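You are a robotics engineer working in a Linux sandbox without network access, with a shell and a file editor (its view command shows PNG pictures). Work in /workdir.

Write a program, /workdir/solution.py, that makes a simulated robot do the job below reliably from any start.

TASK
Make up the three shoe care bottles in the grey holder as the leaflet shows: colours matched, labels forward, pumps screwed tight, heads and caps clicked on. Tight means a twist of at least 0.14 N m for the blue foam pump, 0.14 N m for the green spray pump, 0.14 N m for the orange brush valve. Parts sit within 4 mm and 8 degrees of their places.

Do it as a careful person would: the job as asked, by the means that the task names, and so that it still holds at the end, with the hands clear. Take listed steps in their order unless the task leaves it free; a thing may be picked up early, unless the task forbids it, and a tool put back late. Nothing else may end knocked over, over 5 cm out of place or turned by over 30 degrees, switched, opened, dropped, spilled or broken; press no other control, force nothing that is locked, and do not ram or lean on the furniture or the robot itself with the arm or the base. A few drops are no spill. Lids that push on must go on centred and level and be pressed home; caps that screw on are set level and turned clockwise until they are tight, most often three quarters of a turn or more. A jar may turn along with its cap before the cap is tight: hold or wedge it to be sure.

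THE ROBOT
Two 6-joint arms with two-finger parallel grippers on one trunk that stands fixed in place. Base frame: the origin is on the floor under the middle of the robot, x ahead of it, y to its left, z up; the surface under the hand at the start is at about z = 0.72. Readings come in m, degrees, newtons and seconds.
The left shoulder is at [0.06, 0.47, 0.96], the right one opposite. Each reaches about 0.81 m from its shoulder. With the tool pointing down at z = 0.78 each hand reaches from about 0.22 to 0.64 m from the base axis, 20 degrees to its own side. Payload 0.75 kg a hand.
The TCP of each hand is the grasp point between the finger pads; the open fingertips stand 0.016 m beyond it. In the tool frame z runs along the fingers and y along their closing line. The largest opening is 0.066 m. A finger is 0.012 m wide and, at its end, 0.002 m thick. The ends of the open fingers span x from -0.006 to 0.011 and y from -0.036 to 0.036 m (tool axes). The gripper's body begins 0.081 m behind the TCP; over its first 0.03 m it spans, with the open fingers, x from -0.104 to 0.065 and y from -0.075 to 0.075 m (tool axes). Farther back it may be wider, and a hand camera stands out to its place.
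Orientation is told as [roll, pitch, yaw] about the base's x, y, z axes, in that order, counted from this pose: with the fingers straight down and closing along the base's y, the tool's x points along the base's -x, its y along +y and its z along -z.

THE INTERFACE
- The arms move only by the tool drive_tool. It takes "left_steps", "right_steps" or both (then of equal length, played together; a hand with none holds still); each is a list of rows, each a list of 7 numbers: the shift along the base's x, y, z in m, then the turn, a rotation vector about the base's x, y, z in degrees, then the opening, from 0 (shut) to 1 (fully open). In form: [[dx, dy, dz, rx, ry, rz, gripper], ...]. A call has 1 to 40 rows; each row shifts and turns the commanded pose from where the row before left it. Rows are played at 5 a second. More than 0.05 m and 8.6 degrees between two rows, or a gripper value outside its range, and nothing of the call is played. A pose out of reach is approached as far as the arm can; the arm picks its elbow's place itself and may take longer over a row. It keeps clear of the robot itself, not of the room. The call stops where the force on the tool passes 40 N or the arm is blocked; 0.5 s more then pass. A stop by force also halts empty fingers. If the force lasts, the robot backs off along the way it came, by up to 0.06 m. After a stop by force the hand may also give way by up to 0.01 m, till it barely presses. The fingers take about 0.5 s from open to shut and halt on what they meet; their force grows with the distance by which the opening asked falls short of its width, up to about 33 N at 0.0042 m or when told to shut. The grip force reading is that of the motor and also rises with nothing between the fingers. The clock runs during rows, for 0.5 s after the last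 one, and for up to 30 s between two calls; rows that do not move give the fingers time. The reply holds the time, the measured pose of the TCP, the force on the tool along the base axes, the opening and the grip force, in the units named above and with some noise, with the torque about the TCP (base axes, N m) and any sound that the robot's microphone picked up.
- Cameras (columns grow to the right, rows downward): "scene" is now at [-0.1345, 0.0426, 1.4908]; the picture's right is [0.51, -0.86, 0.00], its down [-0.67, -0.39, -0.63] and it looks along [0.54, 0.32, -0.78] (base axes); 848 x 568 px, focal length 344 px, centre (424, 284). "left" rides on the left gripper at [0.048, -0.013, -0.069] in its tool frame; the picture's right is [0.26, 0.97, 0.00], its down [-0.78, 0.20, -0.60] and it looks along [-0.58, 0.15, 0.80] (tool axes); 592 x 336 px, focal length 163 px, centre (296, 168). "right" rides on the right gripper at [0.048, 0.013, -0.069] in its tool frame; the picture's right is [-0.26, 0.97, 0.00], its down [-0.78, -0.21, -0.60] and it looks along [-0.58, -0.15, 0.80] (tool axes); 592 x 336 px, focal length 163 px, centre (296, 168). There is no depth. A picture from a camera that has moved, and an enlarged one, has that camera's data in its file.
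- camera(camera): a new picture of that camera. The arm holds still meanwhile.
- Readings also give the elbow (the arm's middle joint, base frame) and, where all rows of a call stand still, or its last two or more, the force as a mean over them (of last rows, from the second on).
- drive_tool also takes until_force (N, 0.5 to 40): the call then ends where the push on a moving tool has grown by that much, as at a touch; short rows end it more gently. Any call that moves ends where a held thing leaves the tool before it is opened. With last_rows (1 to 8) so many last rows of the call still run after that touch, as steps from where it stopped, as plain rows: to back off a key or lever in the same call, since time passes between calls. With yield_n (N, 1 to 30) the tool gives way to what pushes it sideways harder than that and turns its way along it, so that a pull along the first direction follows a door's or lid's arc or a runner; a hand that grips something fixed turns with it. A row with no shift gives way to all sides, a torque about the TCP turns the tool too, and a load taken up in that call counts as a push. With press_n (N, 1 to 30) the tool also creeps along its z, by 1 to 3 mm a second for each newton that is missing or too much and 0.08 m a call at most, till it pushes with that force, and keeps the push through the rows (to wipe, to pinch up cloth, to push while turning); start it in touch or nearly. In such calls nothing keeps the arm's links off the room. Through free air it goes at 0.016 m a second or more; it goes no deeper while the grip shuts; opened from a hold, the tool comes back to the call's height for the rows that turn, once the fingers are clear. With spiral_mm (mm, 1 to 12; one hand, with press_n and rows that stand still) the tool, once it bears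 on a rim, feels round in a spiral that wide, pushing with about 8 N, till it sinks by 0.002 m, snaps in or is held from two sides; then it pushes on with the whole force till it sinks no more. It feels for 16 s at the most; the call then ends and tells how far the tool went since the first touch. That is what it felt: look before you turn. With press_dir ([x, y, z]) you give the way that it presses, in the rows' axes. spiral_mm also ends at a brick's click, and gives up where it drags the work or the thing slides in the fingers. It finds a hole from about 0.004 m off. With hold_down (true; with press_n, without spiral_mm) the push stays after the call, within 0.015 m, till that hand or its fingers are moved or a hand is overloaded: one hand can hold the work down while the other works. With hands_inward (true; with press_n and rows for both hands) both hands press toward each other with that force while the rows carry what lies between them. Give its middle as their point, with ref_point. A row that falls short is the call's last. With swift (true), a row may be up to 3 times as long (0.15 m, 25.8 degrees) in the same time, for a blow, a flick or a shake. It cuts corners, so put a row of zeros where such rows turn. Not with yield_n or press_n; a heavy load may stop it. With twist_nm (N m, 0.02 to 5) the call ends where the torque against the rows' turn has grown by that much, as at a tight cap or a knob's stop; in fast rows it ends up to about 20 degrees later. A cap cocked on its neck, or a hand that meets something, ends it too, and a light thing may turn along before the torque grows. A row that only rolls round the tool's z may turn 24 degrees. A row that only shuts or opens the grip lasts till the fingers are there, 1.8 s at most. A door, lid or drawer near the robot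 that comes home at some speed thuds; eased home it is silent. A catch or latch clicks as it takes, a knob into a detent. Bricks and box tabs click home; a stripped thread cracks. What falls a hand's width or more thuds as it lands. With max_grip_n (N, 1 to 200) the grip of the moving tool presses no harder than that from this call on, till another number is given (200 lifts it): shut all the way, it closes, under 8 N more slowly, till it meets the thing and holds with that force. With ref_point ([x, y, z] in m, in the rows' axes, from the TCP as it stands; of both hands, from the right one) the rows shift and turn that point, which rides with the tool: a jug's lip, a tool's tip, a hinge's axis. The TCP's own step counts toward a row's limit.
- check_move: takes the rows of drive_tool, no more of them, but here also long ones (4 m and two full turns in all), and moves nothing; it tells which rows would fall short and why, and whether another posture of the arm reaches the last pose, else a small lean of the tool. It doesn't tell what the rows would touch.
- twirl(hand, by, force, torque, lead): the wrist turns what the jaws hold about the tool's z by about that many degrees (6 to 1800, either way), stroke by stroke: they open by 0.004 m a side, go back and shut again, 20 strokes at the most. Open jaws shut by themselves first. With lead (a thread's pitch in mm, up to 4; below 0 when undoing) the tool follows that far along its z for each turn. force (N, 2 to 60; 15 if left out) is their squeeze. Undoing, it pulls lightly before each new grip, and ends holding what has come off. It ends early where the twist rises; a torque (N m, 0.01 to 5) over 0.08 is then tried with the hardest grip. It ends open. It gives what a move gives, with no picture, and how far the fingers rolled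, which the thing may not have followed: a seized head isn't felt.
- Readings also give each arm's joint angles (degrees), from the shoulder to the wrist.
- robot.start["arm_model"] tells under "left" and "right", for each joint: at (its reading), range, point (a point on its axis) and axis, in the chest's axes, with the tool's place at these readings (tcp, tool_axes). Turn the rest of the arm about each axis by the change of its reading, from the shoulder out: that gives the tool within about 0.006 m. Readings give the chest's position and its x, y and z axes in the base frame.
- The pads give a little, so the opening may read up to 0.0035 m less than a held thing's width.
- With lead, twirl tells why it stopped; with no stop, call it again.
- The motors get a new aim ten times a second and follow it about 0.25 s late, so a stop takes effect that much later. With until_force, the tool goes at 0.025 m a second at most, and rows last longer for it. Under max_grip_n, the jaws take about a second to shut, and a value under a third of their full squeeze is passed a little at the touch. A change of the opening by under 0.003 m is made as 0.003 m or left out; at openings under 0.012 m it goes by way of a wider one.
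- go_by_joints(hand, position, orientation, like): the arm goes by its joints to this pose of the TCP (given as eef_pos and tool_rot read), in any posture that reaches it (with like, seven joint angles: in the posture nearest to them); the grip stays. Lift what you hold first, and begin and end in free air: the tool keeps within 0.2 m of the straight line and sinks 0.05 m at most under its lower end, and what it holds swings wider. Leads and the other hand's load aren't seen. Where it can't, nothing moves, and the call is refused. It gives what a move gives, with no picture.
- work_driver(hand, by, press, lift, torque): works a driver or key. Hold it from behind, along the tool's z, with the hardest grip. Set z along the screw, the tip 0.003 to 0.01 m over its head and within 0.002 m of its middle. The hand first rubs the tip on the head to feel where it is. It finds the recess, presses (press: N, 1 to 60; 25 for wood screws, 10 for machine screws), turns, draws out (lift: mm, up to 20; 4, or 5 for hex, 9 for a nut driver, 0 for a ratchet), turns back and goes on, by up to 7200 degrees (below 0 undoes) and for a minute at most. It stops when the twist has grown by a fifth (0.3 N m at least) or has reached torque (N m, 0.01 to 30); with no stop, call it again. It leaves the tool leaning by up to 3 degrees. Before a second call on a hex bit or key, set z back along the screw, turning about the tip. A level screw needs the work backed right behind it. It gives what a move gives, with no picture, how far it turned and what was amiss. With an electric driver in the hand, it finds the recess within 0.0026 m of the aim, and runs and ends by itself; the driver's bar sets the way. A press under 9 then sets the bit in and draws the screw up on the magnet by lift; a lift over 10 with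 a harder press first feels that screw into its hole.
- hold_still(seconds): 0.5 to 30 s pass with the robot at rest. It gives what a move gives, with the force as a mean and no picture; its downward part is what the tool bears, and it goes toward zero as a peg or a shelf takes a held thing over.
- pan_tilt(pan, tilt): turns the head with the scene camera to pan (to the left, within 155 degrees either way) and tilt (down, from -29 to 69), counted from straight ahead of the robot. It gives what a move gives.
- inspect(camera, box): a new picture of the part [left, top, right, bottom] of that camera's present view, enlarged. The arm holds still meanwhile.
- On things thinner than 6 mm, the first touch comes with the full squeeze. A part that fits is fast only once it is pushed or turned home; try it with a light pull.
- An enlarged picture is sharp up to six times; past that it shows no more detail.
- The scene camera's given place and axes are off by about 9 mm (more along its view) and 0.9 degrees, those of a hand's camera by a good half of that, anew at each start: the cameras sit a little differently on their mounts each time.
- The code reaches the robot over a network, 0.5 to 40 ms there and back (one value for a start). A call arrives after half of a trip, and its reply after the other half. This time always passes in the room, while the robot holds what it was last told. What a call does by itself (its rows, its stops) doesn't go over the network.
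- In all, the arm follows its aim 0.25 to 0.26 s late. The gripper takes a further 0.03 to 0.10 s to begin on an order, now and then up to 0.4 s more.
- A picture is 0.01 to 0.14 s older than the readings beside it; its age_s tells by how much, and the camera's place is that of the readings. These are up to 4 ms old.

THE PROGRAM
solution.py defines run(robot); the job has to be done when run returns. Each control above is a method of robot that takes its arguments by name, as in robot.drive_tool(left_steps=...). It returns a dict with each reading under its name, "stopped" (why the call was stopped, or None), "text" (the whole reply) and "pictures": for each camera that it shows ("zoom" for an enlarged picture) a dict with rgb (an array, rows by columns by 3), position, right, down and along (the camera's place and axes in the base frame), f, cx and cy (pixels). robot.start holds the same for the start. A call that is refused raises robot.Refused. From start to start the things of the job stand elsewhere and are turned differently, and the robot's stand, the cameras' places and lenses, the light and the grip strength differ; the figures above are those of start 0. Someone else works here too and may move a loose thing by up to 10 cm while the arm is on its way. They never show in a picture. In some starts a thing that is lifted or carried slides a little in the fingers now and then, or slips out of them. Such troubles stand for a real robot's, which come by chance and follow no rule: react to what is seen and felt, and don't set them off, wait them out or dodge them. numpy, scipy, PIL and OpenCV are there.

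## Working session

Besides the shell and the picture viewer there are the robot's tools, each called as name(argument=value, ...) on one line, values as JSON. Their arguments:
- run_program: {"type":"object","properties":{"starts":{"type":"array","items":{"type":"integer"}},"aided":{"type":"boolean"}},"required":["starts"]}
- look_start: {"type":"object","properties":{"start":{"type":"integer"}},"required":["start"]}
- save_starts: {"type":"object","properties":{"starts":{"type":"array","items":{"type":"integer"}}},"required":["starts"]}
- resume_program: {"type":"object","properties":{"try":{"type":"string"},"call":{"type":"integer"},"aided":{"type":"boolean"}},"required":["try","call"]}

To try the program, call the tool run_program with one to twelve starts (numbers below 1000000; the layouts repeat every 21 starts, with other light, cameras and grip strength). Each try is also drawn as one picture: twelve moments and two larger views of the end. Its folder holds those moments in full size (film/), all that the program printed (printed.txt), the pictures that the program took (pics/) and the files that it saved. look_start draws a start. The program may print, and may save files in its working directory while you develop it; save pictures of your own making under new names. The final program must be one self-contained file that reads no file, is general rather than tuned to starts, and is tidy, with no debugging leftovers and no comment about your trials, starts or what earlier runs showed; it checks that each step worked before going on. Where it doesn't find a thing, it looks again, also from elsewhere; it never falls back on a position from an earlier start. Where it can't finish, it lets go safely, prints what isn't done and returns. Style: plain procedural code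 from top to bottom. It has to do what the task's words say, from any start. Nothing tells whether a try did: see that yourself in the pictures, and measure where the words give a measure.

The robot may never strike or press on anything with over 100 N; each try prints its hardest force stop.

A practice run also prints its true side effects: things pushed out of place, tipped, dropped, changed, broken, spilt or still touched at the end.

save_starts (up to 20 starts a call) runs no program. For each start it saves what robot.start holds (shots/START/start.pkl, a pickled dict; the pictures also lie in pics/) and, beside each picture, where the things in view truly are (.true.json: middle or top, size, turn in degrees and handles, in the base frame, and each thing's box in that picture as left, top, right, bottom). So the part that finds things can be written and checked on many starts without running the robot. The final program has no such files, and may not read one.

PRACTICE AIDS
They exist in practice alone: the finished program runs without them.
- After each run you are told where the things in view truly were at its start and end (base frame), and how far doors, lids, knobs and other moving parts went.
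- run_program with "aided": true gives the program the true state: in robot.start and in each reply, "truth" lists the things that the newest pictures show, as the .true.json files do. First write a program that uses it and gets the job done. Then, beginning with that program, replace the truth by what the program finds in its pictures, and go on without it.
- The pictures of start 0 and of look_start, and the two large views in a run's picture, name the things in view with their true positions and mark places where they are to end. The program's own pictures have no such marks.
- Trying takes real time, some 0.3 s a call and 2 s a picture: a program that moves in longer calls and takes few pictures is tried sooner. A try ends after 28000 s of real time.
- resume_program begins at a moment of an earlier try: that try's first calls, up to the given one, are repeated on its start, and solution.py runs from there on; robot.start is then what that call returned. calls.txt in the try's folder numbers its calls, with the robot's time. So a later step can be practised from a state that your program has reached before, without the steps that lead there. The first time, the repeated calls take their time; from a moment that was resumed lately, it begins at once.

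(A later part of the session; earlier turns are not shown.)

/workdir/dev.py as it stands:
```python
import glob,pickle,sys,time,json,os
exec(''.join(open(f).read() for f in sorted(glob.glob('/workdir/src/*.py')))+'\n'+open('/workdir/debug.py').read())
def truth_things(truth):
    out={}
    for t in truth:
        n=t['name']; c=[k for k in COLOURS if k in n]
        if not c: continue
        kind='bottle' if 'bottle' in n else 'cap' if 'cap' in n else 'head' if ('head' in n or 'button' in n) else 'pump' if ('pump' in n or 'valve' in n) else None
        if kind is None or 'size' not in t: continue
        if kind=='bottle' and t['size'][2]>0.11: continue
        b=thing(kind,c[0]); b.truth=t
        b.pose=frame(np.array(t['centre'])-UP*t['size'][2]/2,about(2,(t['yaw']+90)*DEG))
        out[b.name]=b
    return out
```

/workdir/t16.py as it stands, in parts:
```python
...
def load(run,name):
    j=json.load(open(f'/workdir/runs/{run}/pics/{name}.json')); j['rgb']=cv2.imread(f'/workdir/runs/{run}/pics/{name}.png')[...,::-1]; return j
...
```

```bash
cd /workdir; export OMP_NUM_THREADS=1 OPENBLAS_NUM_THREADS=1; (timeout 570 python3 t9.py 0 1 2 3 4 5 6 7 8 > v/p1.txt 2>&1 &) ; timeout 570 python3 t9.py 10 11 12 13 14 15 16 17 18 > v/p2.txt 2>&1; sleep 5; cat v/p1.txt v/p2.txt
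```

```text
PINCH blue head 1.5 2.2
0 15 bP~:l13/10(3.9) bB:l0/0(0.0) gB:l0/0(0.0) oB:l0/0(0.1) bP:l30/60(1.0) gP~:r36/20(6.1) gP:l40/50(1.2) oP:l10/80(2.5) bH~P:l20/20(3.1) bH:l0/0(0.5) gH:l0/0(0.6) oH:l20/20(1.0) bC:l40/40(1.1) gC:l10/10(0.2) oC:l10/10(0.2) 23s max 6
PINCH green pump 5.4 None
1 16 gP~P:l31/31w4(4.9) oP~:r19/20(6.1) bB:l20/20(0.2) gB:l40/40(1.1) oB~:l10/10(2.7) oB:r10/10(0.1) bP~:r31/10(5.8) bP:r20/70(1.4) gP:l40/50(1.0) oP:r20/70(1.0) bH:r30/30(1.4) gH:r20/20(1.0) oH:r0/0(1.2) bC:l30/30(0.6) gC:r20/20(1.0) oC:r10/10(0.2) 37s max 12
PINCH green head 6.4 None
2 16 bP~:l0/33w4(10.8) bB:l0/0(0.0) gB:l0/0(0.1) oB:l10/10(0.3) bP:l30/60(0.9) gP~:r36/20(8.1) gP:r40/50(1.5) oP:l30/60(1.7) bH:l0/0(0.5) gH~P:r42/39(4.1) gH:l10/10(0.8) oH:l10/10(0.7) bC~:r10/10(2.8) bC:l10/10(0.2) gC:l10/10(0.2) oC:l20/20(0.2) 23s max 8
3 14 oP~:r10/18w4(14.0) bB:l30/30(0.4) gB:l50/50(2.7) oB~:l0/0(3.1) oB:r30/30(0.5) bP:r10/80(3.2) gP:r10/80(1.4) oP:r33/60(1.3) bH:l20/20(1.1) gH:r30/30(1.2) oH:r30/30(1.4) bC:l20/20(0.4) gC:r30/30(0.5) oC:r20/20(0.3) 36s max 19
PINCH blue pump 5.6 None
4 16 oP~:r18/18w4(11.4) bB:l20/20(0.2) gB:l30/30(1.9) oB~:l0/0(3.8) oB:r40/40(0.9) bP~P:r53/36w4(4.7) bP:r30/60(1.7) gP:r16/70(1.6) oP:r40/50(1.1) bH~:r0/0(4.7) bH:l30/30(1.6) gH:l30/30(1.3) oH:l40/40(1.6) bC:l20/20(0.3) gC:r40/40(0.7) oC:r30/30(0.4) 28s max 13
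5 16 bP~:l33/30(5.8) bB:l10/10(0.1) gB:l20/20(0.4) oB:l40/40(1.2) bP:l40/50(1.1) gP:l30/60(1.0) gC~:l20/20(3.2) oP~:r37/20w12(8.1) oP:r40/50(1.0) bH:l10/10(0.7) gH:l20/20(1.0) oH:l30/30(1.3) bC:l10/10(0.2) gC:l20/20(0.3) oC~:r10/10(5.7) oC:r30/30(0.5) 37s max 19
PINCH green pump 5.7 None
PINCH orange pump 5.6 None
PINCH blue head 5.0 None
6 17 gP~P:r19/5w4(3.8) oP~P:l34/4w26(3.8) bB:l10/10(0.3) gB:l30/30(1.1) oB~:l0/0(3.1) oB:r30/30(0.5) bP:r42/50(3.6) gP:r40/50(1.1) oP:l40/50(1.2) bH~P:r24/24(4.7) bH:r50/50(2.1) gH~:r0/0(6.3) gH:r40/40(1.5) oH:r20/20(1.0) bC:l30/30(0.7) gC:r50/50(1.5) oC:r30/30(0.4) 30s max 10
PINCH blue pump 5.5 None
PINCH orange head 6.6 None
7 15 bP~P:l9/7w26(4.0) bB:l0/0(0.0) gB:l10/10(0.2) oB:l20/20(0.7) bP:l10/80(1.3) gP:r40/50(1.1) oP~:l48/20w12(8.7) oP:l40/50(1.0) bH:l30/30(1.5) gH:l10/10(0.9) oH~P:r16/14(3.6) oH:r20/20(1.0) bC:l10/10(0.2) gC:r40/40(0.7) oC:l20/20(0.4) 26s max 12
PINCH blue cap 6.7 None
10 17 bB:l30/30(0.4) gB~:l10/10(4.0) gB:l50/50(1.4) oB~:l10/10(4.5) oB:r40/40(1.4) bP~:r33/30w4(12.0) bP:l25/70(1.5) gP:r36/70(4.5) oP:r15/90(3.6) bH~:r50/50(6.5) bH:l20/20(1.1) gH:l30/30(1.5) oH:l50/50(2.0) bC~P:r33/31(3.2) bC:l30/30(0.5) gC:r50/50(1.0) oC:r30/30(0.7) 19s max 4
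PINCH green head 2.3 2.4
11 17 gP~:r27/30(8.9) bB:l10/10(0.2) gB:l30/30(1.9) oB~:l10/10(3.4) oB:r30/30(0.5) bP~:r20/20(5.2) bP:r30/60(1.6) gP:r20/70(1.4) oP~:r29/40(4.8) oP:r10/80(1.4) bH:r50/50(2.1) gH~P:r45/39(4.3) gH:r40/40(1.5) oH:l40/40(1.6) bC:l20/20(0.3) gC:l30/30(0.5) oC:r20/20(0.4) 34s max 7
PINCH blue pump 4.3 None
PINCH green cap 7.0 None
12 17 bP~P:l18/1w26(3.7) bB:l40/40(2.3) gB~:l0/0(3.7) gB:l30/30(0.8) oB~:l20/20(3.8) oB:r30/30(0.5) bP:l30/60(1.0) gP:l30/60(1.1) oP:r30/60(1.0) bH:l10/10(0.9) gH:r40/40(1.6) oH~:r0/0(4.7) oH:r20/20(1.0) bC:l20/20(0.3) gC~P:r51/51(3.7) gC:r40/40(0.6) oC:l40/40(0.7) 30s max 13
PINCH green head 6.9 None
13 14 bB:l20/20(0.2) gB:l40/40(1.0) oB:r30/30(0.5) bP~:l28/20w12(7.1) bP:l20/70(1.1) gP:r20/70(1.0) oP:r18/80(1.8) bH:r30/30(1.3) gH~P:r47/46(3.8) gH:r20/20(1.0) oH:l40/40(1.6) bC:l20/20(0.3) gC:r20/20(0.3) oC:r30/30(0.5) 17s max 5
14 17 bB:l30/30(0.4) gB~:l10/10(4.0) gB:l50/50(1.4) oB~:l10/10(4.4) oB:r40/40(1.2) oP~:r14/10(3.9) bP~:r48/40w4(14.1) bP:l40/50(1.2) gP:r30/70(4.3) oP:r40/50(1.2) bH~:r0/0(4.6) bH:l30/30(1.4) gH:l30/30(1.5) oH:r30/30(1.6) bC:l30/30(0.4) gC:r50/50(1.0) oC:r30/30(0.5) 28s max 9
15 15 bP~:r31/10(4.1) bB:l0/0(0.1) gB:l10/10(0.1) oB:l20/20(0.6) bP:l30/60(1.0) gP:l20/70(1.1) oP~:r25/20(4.4) oP:r40/50(1.0) bH~:r0/0(4.6) bH:l0/0(0.6) gH:l10/10(0.7) oH:l20/20(1.0) bC:l10/10(0.2) gC:l20/20(0.5) oC:l20/20(0.3) 23s max 7
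PINCH orange pump 5.3 None
16 15 bP~:l34/30w4(11.5) bB:l10/10(0.1) gB:l10/10(0.2) oB:l20/20(0.7) bP:l10/80(1.3) gP:l33/60(1.8) oP~P:r52/16w6(3.6) oP:r40/50(1.0) bH~:r0/0(3.9) bH:l0/0(0.7) gH:l10/10(0.7) oH:r20/20(1.1) bC:l10/10(0.2) gC:r40/40(0.7) oC:l20/20(0.3) 30s max 15
PINCH green pump 5.6 None
17 15 bB:l0/0(0.1) gB:l0/0(0.0) oB:l0/0(0.1) bP:l16/80(1.6) gP~P:r11/10w26(4.4) gP:l20/70(1.3) oP~:l15/0(5.9) oP:l10/80(1.2) bH:l0/0(0.6) gH:l0/0(0.6) oH~:r30/30(6.7) oH:l0/0(0.7) bC:l10/10(0.2) gC:l10/10(0.2) oC:l20/20(0.5) 30s max 14
PINCH green pump 4.9 None
18 15 gP~P:r42/43(4.1) bB:l0/0(0.0) gB:l10/10(0.1) oB:l30/30(0.7) bP~:r10/10(4.3) bP:l20/70(1.1) gP:r30/60(1.1) oP~:l44/30(8.7) oP:l40/50(1.0) bH:l0/0(0.5) gH:l20/20(1.3) oH:l30/30(1.3) bC:l10/10(0.3) gC:r40/40(3.1) oC:l20/20(0.3) 36s max 14
```

```bash
cd /workdir; cat exp9.py; grep -E "^(S |GRIP|STROKE|reached|seat)" runs/021_start19/log.txt | cut -c1-200; grep -E "^(S |GRIP|STROKE|reached|seat)" runs/020_start19/log.txt | cut -c1-190 | sed -n '1,200p' | awk 'NR%2==1' | head -60
```

```text
def run(robot):
    cell=renew(restore(robot,'019_start19',350))
    for pump,force,extra in ((cell.parts[3],200,4),(cell.parts[4],10,4)):
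        S=plan_stroke(cell,pump); arm=S.arm; log('STROKE',arm.name,S.lean/DEG,len(S.grips)*4)
        base=frame(pump.pose[:3,3]); T=base@S.grips
        travel(cell,arm,joints_to_reach(arm,T[0]@frame((0,0,-.05))),.05); refine(cell,[take_view(cell,arm)],[pump])
        base=frame(pump.pose[:3,3]); T=base@S.grips; move_straight(cell,arm,T[0]); hard=0; y0=None
        for n in range(5):
            settle(cell,arm,T[0],PAD,1*MM); set_opening(cell,arm,0,max_grip_n=force); log('GRIP',n,arm.width,cell.reply[arm.name+'_grasp_force'])
            for k in range(1,len(T)-2,3):
                path=joints_to_reach(arm,shifted(T[k:k+3],-.002*UP)); aims,lead=led_aims(arm,path); st=play(cell,arm,np.vstack([aims,aims[-1],aims[-1]]))
                t=true_things(cell).get(pump.name); ch=links(arm,arm.q); tw5=ch.axes[5]@arm.torque
                log('S',n,4*(k+2),'yaw',t and t['yaw'],'z',t and t['centre'][2],'tilt',t and t['tilt'],'lag',((path[-1]-arm.q)/DEG).round(1),'pos',((carry(arm.tool,PAD)-carry(T[0],PAD))/MM).round(1),'F',arm.force,'Tz',arm.torque[2],'t5 %.2f'%tw5,st or '')
                hard+=abs(path[-1,5]-arm.q[5])>1.3*DEG
                if hard>=extra or st: break
            set_opening(cell,arm,.045)
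            if hard>=extra or st: break
            follow(cell,arm,joints_to_reach(arm,T[:k+3][::-1][::2])); follow(cell,arm,joints_to_reach(arm,T[0]))
        move_straight(cell,arm,arm.tool@frame((0,0,-.05))); refine(cell,[take_view(cell,arm)],[pump]); compare(cell,'screwed',[pump]); log('seat',off_seat(cell,pump)[0]/MM)
    checkpoint(cell,'screwed')
STROKE right 20.0 132
GRIP 0 0.0338 27.8
S 132 yaw -171.0 z 0.803 b -92.0 0 lag [0.5 4 -8.2 -0.9 8 11.6] pos [-0.3 0.2 -2.8] F [1.4 3.6 2.4] Tz -0.08 t5 -0.01 stopped in row 30 (right hand): the torque grew by the amount asked; the commanded
reached 116
S 116 yaw -171.0 z 0.803 b -92.0 0 lag [0.6 4 -8.7 -1.3 8.4 11.9] pos [-1.8 0.2 -5.8] F [2.2 3.2 -0.8] Tz -0.05 t5 0.04 open
GRIP 1 0.0336 28.0
S 132 yaw -173.0 z 0.804 b -90.0 0 lag [12.2 0.5 -0.5 -38.6 0.1 146.1] pos [-0.9 -0.6 1] F [-3.3 -3.1 -0.7] Tz -0.01 t5 0.00 stopped in row 3 (right hand): the torque grew by the amount asked; the com
reached 4
S 4 yaw -173.0 z 0.803 b -90.0 0 lag [12.2 0.6 -0.6 -38.5 0.2 146.2] pos [-0.6 -0.9 0.8] F [-0.8 -0.4 0.1] Tz -0.04 t5 0.03 open
seat [0.06 -0.32 0.03]
STROKE left 10.0 144
GRIP 0 0.0334 27.8
S 4 yaw -162.0 z 0.803 b -92.0 0 lag [0 0.2 -0.5 0 0.4 0.6] pos [-0.5 0.2 -0.3] F [2.8 -6 -0.1] Tz 0.27 t5 -0.27 
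S 8 yaw -166.0 z 0.803 b -92.0 0 lag [-0 0.4 -0.9 0.2 0.6 0.6] pos [-0.7 0.4 -0.4] F [4 -4.5 -0.4] Tz 0.27 t5 -0.28 
S 12 yaw -166.0 z 0.803 b -92.0 0 lag [-0.1 0.1 -0.3 0.3 0 1] pos [-0.9 0.5 -0.4] F [0.9 -2.7 -1.9] Tz 0.42 t5 -0.44 
S 16 yaw -166.0 z 0.803 b -92.0 0 lag [-0.2 0.1 -0.3 0.4 0.2 0.7] pos [0.3 0.7 -0.2] F [4.3 -5.7 0.2] Tz 0.26 t5 -0.25 
S 20 yaw -166.0 z 0.803 b -92.0 0 lag [-0.1 0.2 -0.4 -0.1 0.5 0.6] pos [1.3 1 -0.3] F [5.6 -4 -0.5] Tz 0.42 t5 -0.39 
S 24 yaw -166.0 z 0.803 b -92.0 0 lag [-0.4 0.1 -0.3 0.4 0.6 0.6] pos [2.2 1 -0.5] F [4.8 -4.8 -1.6] Tz 0.41 t5 -0.41 
S 28 yaw -166.0 z 0.803 b -92.0 0 lag [-0.2 -0.1 0 0.1 0.2 0.4] pos [1.8 0.7 -0.5] F [5.4 -5 -0.1] Tz 0.36 t5 -0.35 
S 32 yaw -166.0 z 0.803 b -92.0 0 lag [-0.1 0.2 -0.6 -0.2 0.7 0.5] pos [1.1 0.6 -0.9] F [6.1 -5.3 -0.3] Tz 0.29 t5 -0.27 
S 36 yaw -166.0 z 0.803 b -92.0 0 lag [-0.3 -0.1 0.1 0.5 0 0.2] pos [0.9 0.7 -1.1] F [4.1 -5.1 -0.5] Tz 0.28 t5 -0.26 
S 40 yaw -166.0 z 0.803 b -92.0 0 lag [-0.1 -0.3 0.3 0.2 -0.2 0.1] pos [0.2 0.5 -1.3] F [4 -3.9 0] Tz 0.16 t5 -0.15 
S 44 yaw -166.0 z 0.803 b -92.0 0 lag [-0.2 -0 -0.2 0.5 0.1 0] pos [-0.2 1 -1.6] F [3 -4 0.5] Tz 0.16 t5 -0.13 
S 48 yaw -166.0 z 0.803 b -92.0 0 lag [-0.2 -0.2 0.1 0.4 -0.2 0.6] pos [-0.3 0.6 -1.7] F [2.2 -1.7 -2.9] Tz 0.5 t5 -0.48 
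S 52 yaw -166.0 z 0.803 b -92.0 0 lag [-0.2 -0.3 0.2 0.3 -0 1.2] pos [0.6 0.3 -1.8] F [4.1 -5.3 -0.3] Tz 0.6 t5 -0.58 
S 56 yaw -166.0 z 0.803 b -92.0 0 lag [-0.3 -0.3 0.2 0.7 -0.1 1] pos [0.6 0.3 -1.8] F [3.7 -5.2 -1.9] Tz 0.48 t5 -0.49 
S 60 yaw -166.0 z 0.803 b -92.0 0 lag [-0.1 -0.3 0.3 0.3 -0.3 0.5] pos [0.1 0.4 -1.7] F [4.5 -4.3 0.5] Tz 0.44 t5 -0.42 
S 64 yaw -166.0 z 0.803 b -92.0 0 lag [-0.2 -0.3 0.3 0.6 -0.3 0.3] pos [-0 0.5 -1.6] F [4.2 -5.3 -0.4] Tz 0.35 t5 -0.34 
S 68 yaw -166.0 z 0.803 b -92.0 0 lag [-0.1 -0.1 -0.2 0.1 0 0.7] pos [-0.5 1 -1.7] F [2.9 -4.3 -0.8] Tz 0.28 t5 -0.27 
S 72 yaw -166.0 z 0.803 b -92.0 0 lag [-0.2 -0.1 -0.1 0.3 -0.3 0.4] pos [-0.9 1.6 -1.4] F [-1.5 0.3 -2.9] Tz 0.21 t5 -0.20 
S 76 yaw -166.0 z 0.803 b -92.0 0 lag [-0.1 -0 -0.1 0.3 -0.3 0.4] pos [-0.7 1.6 -0.9] F [-1.5 1.6 -2.8] Tz 0.2 t5 -0.19 
S 80 yaw -166.0 z 0.804 b -92.0 1 lag [-0.2 -0 -0.2 0.4 -0 -0.1] pos [0 1.2 -1] F [-3.8 2.6 -1.1] Tz 0.11 t5 -0.11 
S 84 yaw -166.0 z 0.804 b -92.0 0 lag [-0.3 -0.1 -0 0.5 -0.2 0.5] pos [-0.1 1.3 -1.1] F [-5 4.1 0.6] Tz 0.46 t5 -0.43 
S 84 yaw -165.0 z 0.803 b -91.0 0 lag [-0.3 -0.1 0.1 0.4 -0.2 0.1] pos [0.9 1.7 -0.9] F [-3.1 2.2 -0.5] Tz 0.02 t5 -0.02 open
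seat [0.06 0.03 0.27]
STROKE left 14.999999999999998 152
S 0 12 yaw -175.0 z 0.809 tilt 0 lag [-0 0.5 -0.3 0 0.3 0.2] pos [0.6 -0.8 1.4] F [1.3 -2.5 2] Tz 0.08 t5 -0.06 
S 0 36 yaw 161.0 z 0.808 tilt 0 lag [-0 0.1 0.4 0.2 -0.2 0.1] pos [0.7 -1.1 1.1] F [1.5 -2.8 1.9] Tz 0.08 t5 -0.04 
S 0 60 yaw 137.0 z 0.808 tilt 0 lag [-0.1 0.1 0.4 0.3 -0.1 -0.1] pos [0.9 -1.3 0.9] F [1.9 -3.7 2.4] Tz 0.04 t5 -0.02 
S 0 84 yaw 113.0 z 0.808 tilt 0 lag [-0 0.2 0.1 0.3 0 -0.1] pos [0.3 -1.1 0.8] F [-4.3 3.5 3.5] Tz 0.08 t5 -0.07 
S 0 108 yaw 89.0 z 0.808 tilt 0 lag [-0 -0.2 0.8 0.3 -0.6 0.3] pos [0.7 -1.7 0.7] F [-4.4 2.2 4.5] Tz 0.01 t5 -0.04 
S 0 132 yaw 65.0 z 0.808 tilt 0 lag [-0 0.1 0.2 0.3 -0.1 0.1] pos [0.1 -1.2 0.4] F [-2.2 2.9 2.5] Tz 0.07 t5 -0.07 
GRIP 1 0.0338 27.8
S 1 24 yaw 29.0 z 0.807 tilt 0 lag [0.1 -0.1 0.3 -0.2 -0.3 0.4] pos [-0.1 -0.9 -1.4] F [1.6 -3.2 1.2] Tz 0.07 t5 -0.02 
S 1 48 yaw 5.0 z 0.807 tilt 1 lag [-0 -0.2 0.6 0.2 -0.5 0] pos [0.4 -0.6 -1.4] F [1.1 -2.5 0.5] Tz 0.05 t5 -0.02 
S 1 72 yaw -19.0 z 0.807 tilt 1 lag [-0.1 -0.1 0.3 0.4 -0.1 -0.1] pos [0.5 -0.6 -1.4] F [1.8 -2.2 0.6] Tz 0.03 t5 -0.02 
S 1 96 yaw -43.0 z 0.807 tilt 1 lag [-0.1 -0.1 0.3 0.3 -0.2 0.2] pos [0.5 -0.3 -1.6] F [-3.7 2.7 0.4] Tz 0.07 t5 -0.07 
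S 1 120 yaw -67.0 z 0.807 tilt 1 lag [-0.1 -0.4 0.8 0.2 -0.6 -0] pos [0.5 -0.7 -1.9] F [-3.5 2 0.9] Tz 0.05 t5 -0.06 
S 1 144 yaw -91.0 z 0.807 tilt 1 lag [0 -0.4 0.8 0 -0.5 0.3] pos [0.4 -0.8 -2.1] F [-3.7 1 0.2] Tz 0.11 t5 -0.12 
S 2 12 yaw -102.0 z 0.806 tilt 0 lag [-0 -0 0.5 0.1 -0.4 0.2] pos [0.4 -0.4 0.2] F [1.6 -3.3 0.5] Tz 0.08 t5 -0.03 
S 2 36 yaw -126.0 z 0.806 tilt 0 lag [-0.1 0.2 0 0.1 0 -0] pos [0.5 -0.4 0.1] F [1.4 -2.2 0.4] Tz 0.05 t5 -0.01 
S 2 60 yaw -150.0 z 0.806 tilt 0 lag [0 0.2 0.1 0 -0.1 0.1] pos [-0 -0.7 -0.1] F [1.7 -2.8 1.4] Tz 0.05 t5 -0.01 
S 2 84 yaw -174.0 z 0.806 tilt 0 lag [0 0.1 0.1 0.1 -0.2 -0] pos [-0.3 -0.7 -0.2] F [-2.4 1.5 0.1] Tz 0.02 t5 0.01 
S 2 108 yaw 162.0 z 0.805 tilt 0 lag [-0 0.1 0.2 0.3 -0.2 -0] pos [-0.2 -0.7 -0.3] F [-2.5 1 0.3] Tz 0.08 t5 -0.07 
S 2 132 yaw 138.0 z 0.805 tilt 0 lag [0.1 -0.1 0.4 0 -0.3 0.3] pos [-0 -1 -0.6] F [-2.7 0.2 0.6] Tz 0.05 t5 -0.04 
GRIP 3 0.0338 28.1
S 3 24 yaw 102.0 z 0.805 tilt 0 lag [-0.1 0.4 -0.3 0.2 0.2 -0] pos [-0 0 0.2] F [1.9 -3.6 0.5] Tz 0.06 t5 -0.01 
S 3 48 yaw 78.0 z 0.805 tilt 0 lag [-0.1 0.1 0.1 0.3 -0.1 -0.1] pos [0.4 -0.3 -0.2] F [1.1 -3.5 1.1] Tz 0.03 t5 0.02 
S 3 72 yaw 54.0 z 0.805 tilt 0 lag [-0 0.2 -0 0.3 -0 -0.1] pos [-0 -0.4 -0.3] F [3.7 -3.2 -0.2] Tz 0.06 t5 -0.04 
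S 3 96 yaw 30.0 z 0.804 tilt 1 lag [-0 -0.1 0.5 0.3 -0.3 -0] pos [0.5 -1.3 -0.5] F [-3.1 2.1 0.6] Tz 0.06 t5 -0.06 
S 3 120 yaw 6.0 z 0.804 tilt 0 lag [0 -0.1 0.3 0.3 -0.1 -0] pos [0 -1.6 -0.6] F [-3.1 2.5 2.7] Tz 0.06 t5 -0.08 
S 3 144 yaw -18.0 z 0.804 tilt 0 lag [0.1 -0.3 0.7 0.2 -0.5 0.1] pos [-0.3 -1.6 -0.9] F [-3.6 2.8 2] Tz 0.02 t5 0.01 
S 4 12 yaw -30.0 z 0.804 tilt 1 lag [-0.1 0.1 0.2 0.1 -0.3 0.1] pos [0.5 0.6 -0.2] F [3.7 -3.9 0.5] Tz 0.03 t5 -0.00 
S 4 36 yaw -54.0 z 0.804 tilt 0 lag [-0 0 0.3 -0.1 -0.3 0.1] pos [0.6 0.2 -0.5] F [3.5 -3 0.3] Tz 0.1 t5 -0.07 
S 4 60 yaw -78.0 z 0.803 tilt 1 lag [-0 0.1 -0 -0.1 0 -0] pos [0.5 0 -0.7] F [3.1 -3 -0.7] Tz 0.05 t5 -0.02 
S 4 84 yaw -101.0 z 0.803 tilt 1 lag [-0.1 -0.1 0.4 0.2 -0.3 0.4] pos [1 -0.4 -0.6] F [-2.5 2.8 0] Tz 0.05 t5 -0.05 
S 4 108 yaw -126.0 z 0.803 tilt 1 lag [-0.1 -0 0.3 0.2 -0.3 0.1] pos [0.4 -0.3 -0.6] F [-3 1.9 0.7] Tz 0.06 t5 -0.02 
S 4 132 yaw -149.0 z 0.803 tilt 1 lag [0 -0.1 0.5 0 -0.3 0.7] pos [0.4 -0.7 -1] F [-4.9 1.7 0.8] Tz 0.22 t5 -0.17 
seat [-1.88 -1.39 2.8]
GRIP 0 0.034 8.0
S 0 24 yaw 156.0 z 0.808 tilt 0 lag [0.1 0.6 -0.5 0 0.2 -0.1] pos [0.2 -0.8 1.5] F [2.2 1.6 1] Tz 0.04 t5 -0.01 
S 0 48 yaw 132.0 z 0.808 tilt 0 lag [0.1 0.5 -0.5 -0.3 0.3 0.2] pos [0.4 -0.3 1.5] F [2.3 2.2 2.3] Tz 0.06 t5 -0.04 
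S 0 72 yaw 109.0 z 0.808 tilt 0 lag [-0 0.2 0.3 0.1 -0.4 0.2] pos [0.4 0.3 1.1] F [-2.5 -3.9 0.4] Tz 0.05 t5 -0.05 
S 0 96 yaw 84.0 z 0.808 tilt 0 lag [-0 -0 0.6 0.1 -0.7 -0] pos [0.7 0.2 0.9] F [-3.2 -3.9 2.2] Tz 0.08 t5 -0.06 
S 0 120 yaw 60.0 z 0.808 tilt 0 lag [-0 0.2 -0 0.2 -0.2 -0.4] pos [0.2 -0.2 0.4] F [-4.2 -4.7 0.6] Tz 0.0 t5 0.01 
S 1 12 yaw 49.0 z 0.808 tilt 0 lag [0.1 -0 0.2 -0.4 -0 0.6] pos [0.4 1.1 -0.5] F [3.8 3.8 1.3] Tz 0.07 t5 -0.07 
S 1 36 yaw 25.0 z 0.807 tilt 0 lag [0.1 -0 0.2 -0.3 0 0.3] pos [0.9 1 -0.7] F [3.5 3.1 1] Tz 0.06 t5 -0.07 
S 1 60 yaw 1.0 z 0.807 tilt 1 lag [-0.1 0.3 -0.4 0.3 0.6 -0.1] pos [0.6 0.2 -0.7] F [3.1 2.2 0.3] Tz 0.05 t5 -0.03 
S 1 84 yaw -23.0 z 0.807 tilt 0 lag [0.1 -0.2 0.5 0 -0.2 0.2] pos [1.8 0.2 -1.3] F [-1.8 -2.3 -0.8] Tz 0.06 t5 -0.04 
S 1 108 yaw -46.0 z 0.807 tilt 0 lag [0 -0.2 0.5 0.4 -0.2 -0] pos [2 -0.2 -1.5] F [-3.6 -4.3 0.5] Tz 0.07 t5 -0.06 
GRIP 2 0.0344 8.3
S 2 24 yaw -82.0 z 0.806 tilt 0 lag [0.1 0.3 -0 -0 -0.1 0.3] pos [0.7 -0.5 0.6] F [3.2 2.7 1] Tz 0.07 t5 -0.00 
S 2 48 yaw -106.0 z 0.806 tilt 0 lag [0 0.2 0.2 0.2 -0.4 0.2] pos [0.4 -0.3 0.4] F [3.2 2.1 0.1] Tz 0.1 t5 -0.07 
S 2 72 yaw -130.0 z 0.806 tilt 0 lag [0.1 0.1 0.2 -0.2 -0.6 0.6] pos [0.1 -0.8 0.1] F [-2.7 -3.4 0.5] Tz 0.07 t5 -0.06 
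S 2 96 yaw -154.0 z 0.806 tilt 0 lag [-0.1 0.1 0.1 0.2 -0.3 -0.1] pos [0.1 -0.2 -0] F [-3.5 -4.8 1.8] Tz 0.05 t5 -0.03 
S 2 120 yaw -178.0 z 0.806 tilt 0 lag [0.1 0.2 -0.1 -0.3 -0.1 0.3] pos [-0.1 -0.5 -0.4] F [-1.9 -3.6 0.4] Tz 0.06 t5 -0.05 
S 3 12 yaw 171.0 z 0.806 tilt 0 lag [0 -0.1 -0 -0.1 -0 0.4] pos [-0.3 -0.1 -2.8] F [4.1 3.3 -0.9] Tz 0.06 t5 -0.06 
S 3 36 yaw 147.0 z 0.806 tilt 1 lag [-0.1 0.1 -0.4 0.4 0.4 0.1] pos [-0.6 -0.2 -2.8] F [4.3 3.8 -0.2] Tz 0.06 t5 -0.03 
S 3 60 yaw 123.0 z 0.806 tilt 1 lag [-0.1 -0 0 0.3 -0.6 0] pos [-1.3 -1.2 -2.7] F [1.4 0.6 0.3] Tz 0.05 t5 -0.04 
S 3 84 yaw 99.0 z 0.805 tilt 1 lag [-0.1 -0.3 0.4 0.1 -0.4 0.5] pos [-0.4 0.2 -3.1] F [-2.7 -3.3 -0.5] Tz 0.04 t5 -0.02 
S 3 108 yaw 75.0 z 0.805 tilt 1 lag [-0.2 -0.5 0.7 0.1 -0.8 0.1] pos [-1.1 0.4 -3.3] F [-1.9 -3.9 -0.3] Tz 0.1 t5 -0.05 
GRIP 4 0.0342 8.8
S 4 24 yaw 40.0 z 0.805 tilt 1 lag [-0 0.1 -0.3 0.1 0.1 0] pos [-0.6 -0.5 -2.5] F [2.5 1.5 0.5] Tz 0.05 t5 -0.05 
S 4 48 yaw 16.0 z 0.805 tilt 1 lag [-0.2 -0.1 0.1 0.5 0 -0.3] pos [-0.3 0.3 -2.9] F [3.6 2.3 0] Tz 0.07 t5 -0.07 
S 4 72 yaw -8.0 z 0.804 tilt 1 lag [-0.1 -0 -0.1 0.3 0.1 -0.1] pos [-0.6 -0.1 -3] F [-2.7 -2.5 -0.1] Tz 0.03 t5 -0.00 
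```

```bash
cd /workdir; python3 - <<'E'
import pickle
f=open('runs/023_start19/moves.pkl','rb')
while True:
    try: n,k,r=pickle.load(f)
    except EOFError: break
    if 'heard' in r['text']:
        print(n,list(r.keys())); print(r['text']); 
E
grep -h -o "stopped in row.*" runs/0*/log.txt | sed 's/[0-9.-]\+/N/g' | sort | uniq -c | sort -rn | head; grep -E "^(PUSH|down|line up|seat)" runs/023_start19/log.txt | cut -c1-160
```

```text
960 ['stopped', 'text', 'time', 'left_eef_pos', 'left_tool_rot', 'left_ft_force', 'left_mean force', 'left_wrist_torque', 'left_width', 'left_grasp_force', 'left_joint angles', 'left_elbow', 'right_eef_pos', 'right_tool_rot', 'right_ft_force', 'right_mean force', 'right_wrist_torque', 'right_width', 'right_grasp_force', 'right_joint angles', 'right_elbow', "right joints allow a turn about the tool's z of", 'chest position', 'chest axes', 'head pan, tilt', 'heard', 'stops so far']
time: 1327.5
left_eef_pos: [0.4787, 0.1334, 0.8638]
left_tool_rot: [-28.4, -31.7, -70.4]
left_ft_force: [-0.1, -0.3, -0.7]
left_mean force: [0.16, 0.2, 0.09]
left_wrist_torque: [0.01, 0.01, 0.03]
left_width: 0.0655
left_grasp_force: 0.1
left_joint angles: [24.5, 43.7, 0.0, 70.3, 43.8, 73.3, -70.1]
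left_elbow: [0.2881, 0.3659, 1.136]
right_eef_pos: [0.4621, -0.0197, 0.8706]
right_tool_rot: [1.2, -39.5, 14.3]
right_ft_force: [2.5, 0.0, 9.9]
right_mean force: [2.24, 0.18, 9.69]
right_wrist_torque: [0.01, -0.19, 0.12]
right_width: 0.0328
right_grasp_force: 28.0
right_joint angles: [56.0, 38.1, 0.0, 78.4, -40.8, 38.5, 68.2]
right_elbow: [0.1901, -0.278, 1.1589]
right joints allow a turn about the tool's z of: [100.0, -240.0]
chest position: [-0.0003, -0.0001, 0.9599]
chest axes: [[1.0, 0.0, 0.0001], [0.0, 1.0, 0.0], [-0.0001, 0.0, 1.0]]
head pan, tilt: [6.0, 52.0]
heard: snap
stops so far: 1, the hardest at 40 N
      2 stopped in row N (right hand): the torque grew by the amount asked; the commanded pose is now the measured one stopped in row N (right hand): the torque grew by the amount asked; the commanded pose is now the measured one
      2 stopped in row N (right hand): the torque grew by the amount asked; the commanded pose is now the measured one
      1 stopped in row N (right hand): the force on the tool passed its limit at N N (the readings are from after the stop); the commanded pose is now the measured one stops so far: N, the hardest at N N stopped in row N (right hand): the force on the tool passed its limit at N N (the readings are from after the stop); the commanded pose is now the measured one
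      1 stopped in row N (right hand): the force on the tool passed its limit at N N (the readings are from after the stop); the commanded pose is now the measured one
      1 stopped in row N (left hand): the force on the tool passed its limit at N N (the readings are from after the stop); the commanded pose is now the measured one stops so far: N, the hardest at N N stopped in row N (left hand): the force on the tool passed its limit at N N (the readings are from after the stop); the commanded pose is now the measured one
line up [-0.3 -2.14 30.59] 8.72 calls 910
line up [-0.39 -1.15 32.1] 7.65 calls 920
line up [-1.48 -1.73 31.27] 7.26 calls 930
line up [0.24 1.19 34.13] 6.69 calls 940
down 0.014 [1.54 1.74 16.78] 0.53 F [0.2 0.6 -0.8]
line up [-0.39 -0.59 11.56] 0.48 calls 948
down 0.009 [-0.67 0.06 8.68] 0.05 F [0.6 0.7 -0.7]
down 0.005 [0.74 2.09 8.32] 0.6 F [-0.5 -0.5 3.3]
down 0.001 [0.44 0.38 1.89] 0.13 F [0.1 0.2 0.3]
PUSH 2 [0.29 0.13 1.4] 0.42 F [0.5 0.3 6.1] None
PUSH 4 [-1.17 -0.34 1.07] 0.99 F [1 -1.3 8.5] None
PUSH 6 [-0.96 -1.81 0.55] 1.42 F [2.5 0 9.9] None
seat [0.07 -0.13 0.74] 0.5939550889111652
line up [0.12 0.97 31.89] 1.45 calls 1001
down 0.014 [-2.04 1.86 13] 0.43 F [0.5 -0.1 -0.4]
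line up [-0.09 -0.13 10.35] 0.24 calls 1008
down 0.009 [1.76 -1.24 10.22] 0.17 F [1.8 -1.8 0]
down 0.005 [1.44 -1.34 6.92] 0.24 F [0 -0.8 0.9]
down 0.001 [2.01 -1.96 6.05] 0.55 F [-1.1 -0.2 4.4]
PUSH 2 [1.78 -1.7 6.04] 0.45 F [1.4 -1.9 6.6] None
PUSH 4 [1.04 -1.05 6.12] 0.17 F [1.3 -1.3 6.3] None
PUSH 6 [0.51 -0.58 5.99] 0.06 F [1.3 -1 8.1] None
PUSH 8 [-1.87 2.14 -0.37] 0.76 F [1.9 -1.8 8.2] None
PUSH 10 [-0.66 0.68 -0.83] 0.27 F [3.2 -2.5 11.8] None
PUSH 13 [-0.89 1.14 -0.86] 0.57 F [1.1 -0.4 15] None
PUSH 16 [-1.87 2.24 -2.19] 0.96 F [1.1 -0.2 16.3] None
PUSH 20 [-2.42 2.71 -5.82] 1.17 F [3.8 -2.9 18.6] None
seat [-1.38 -1.38 -0.1] 0.2870604791442439
```

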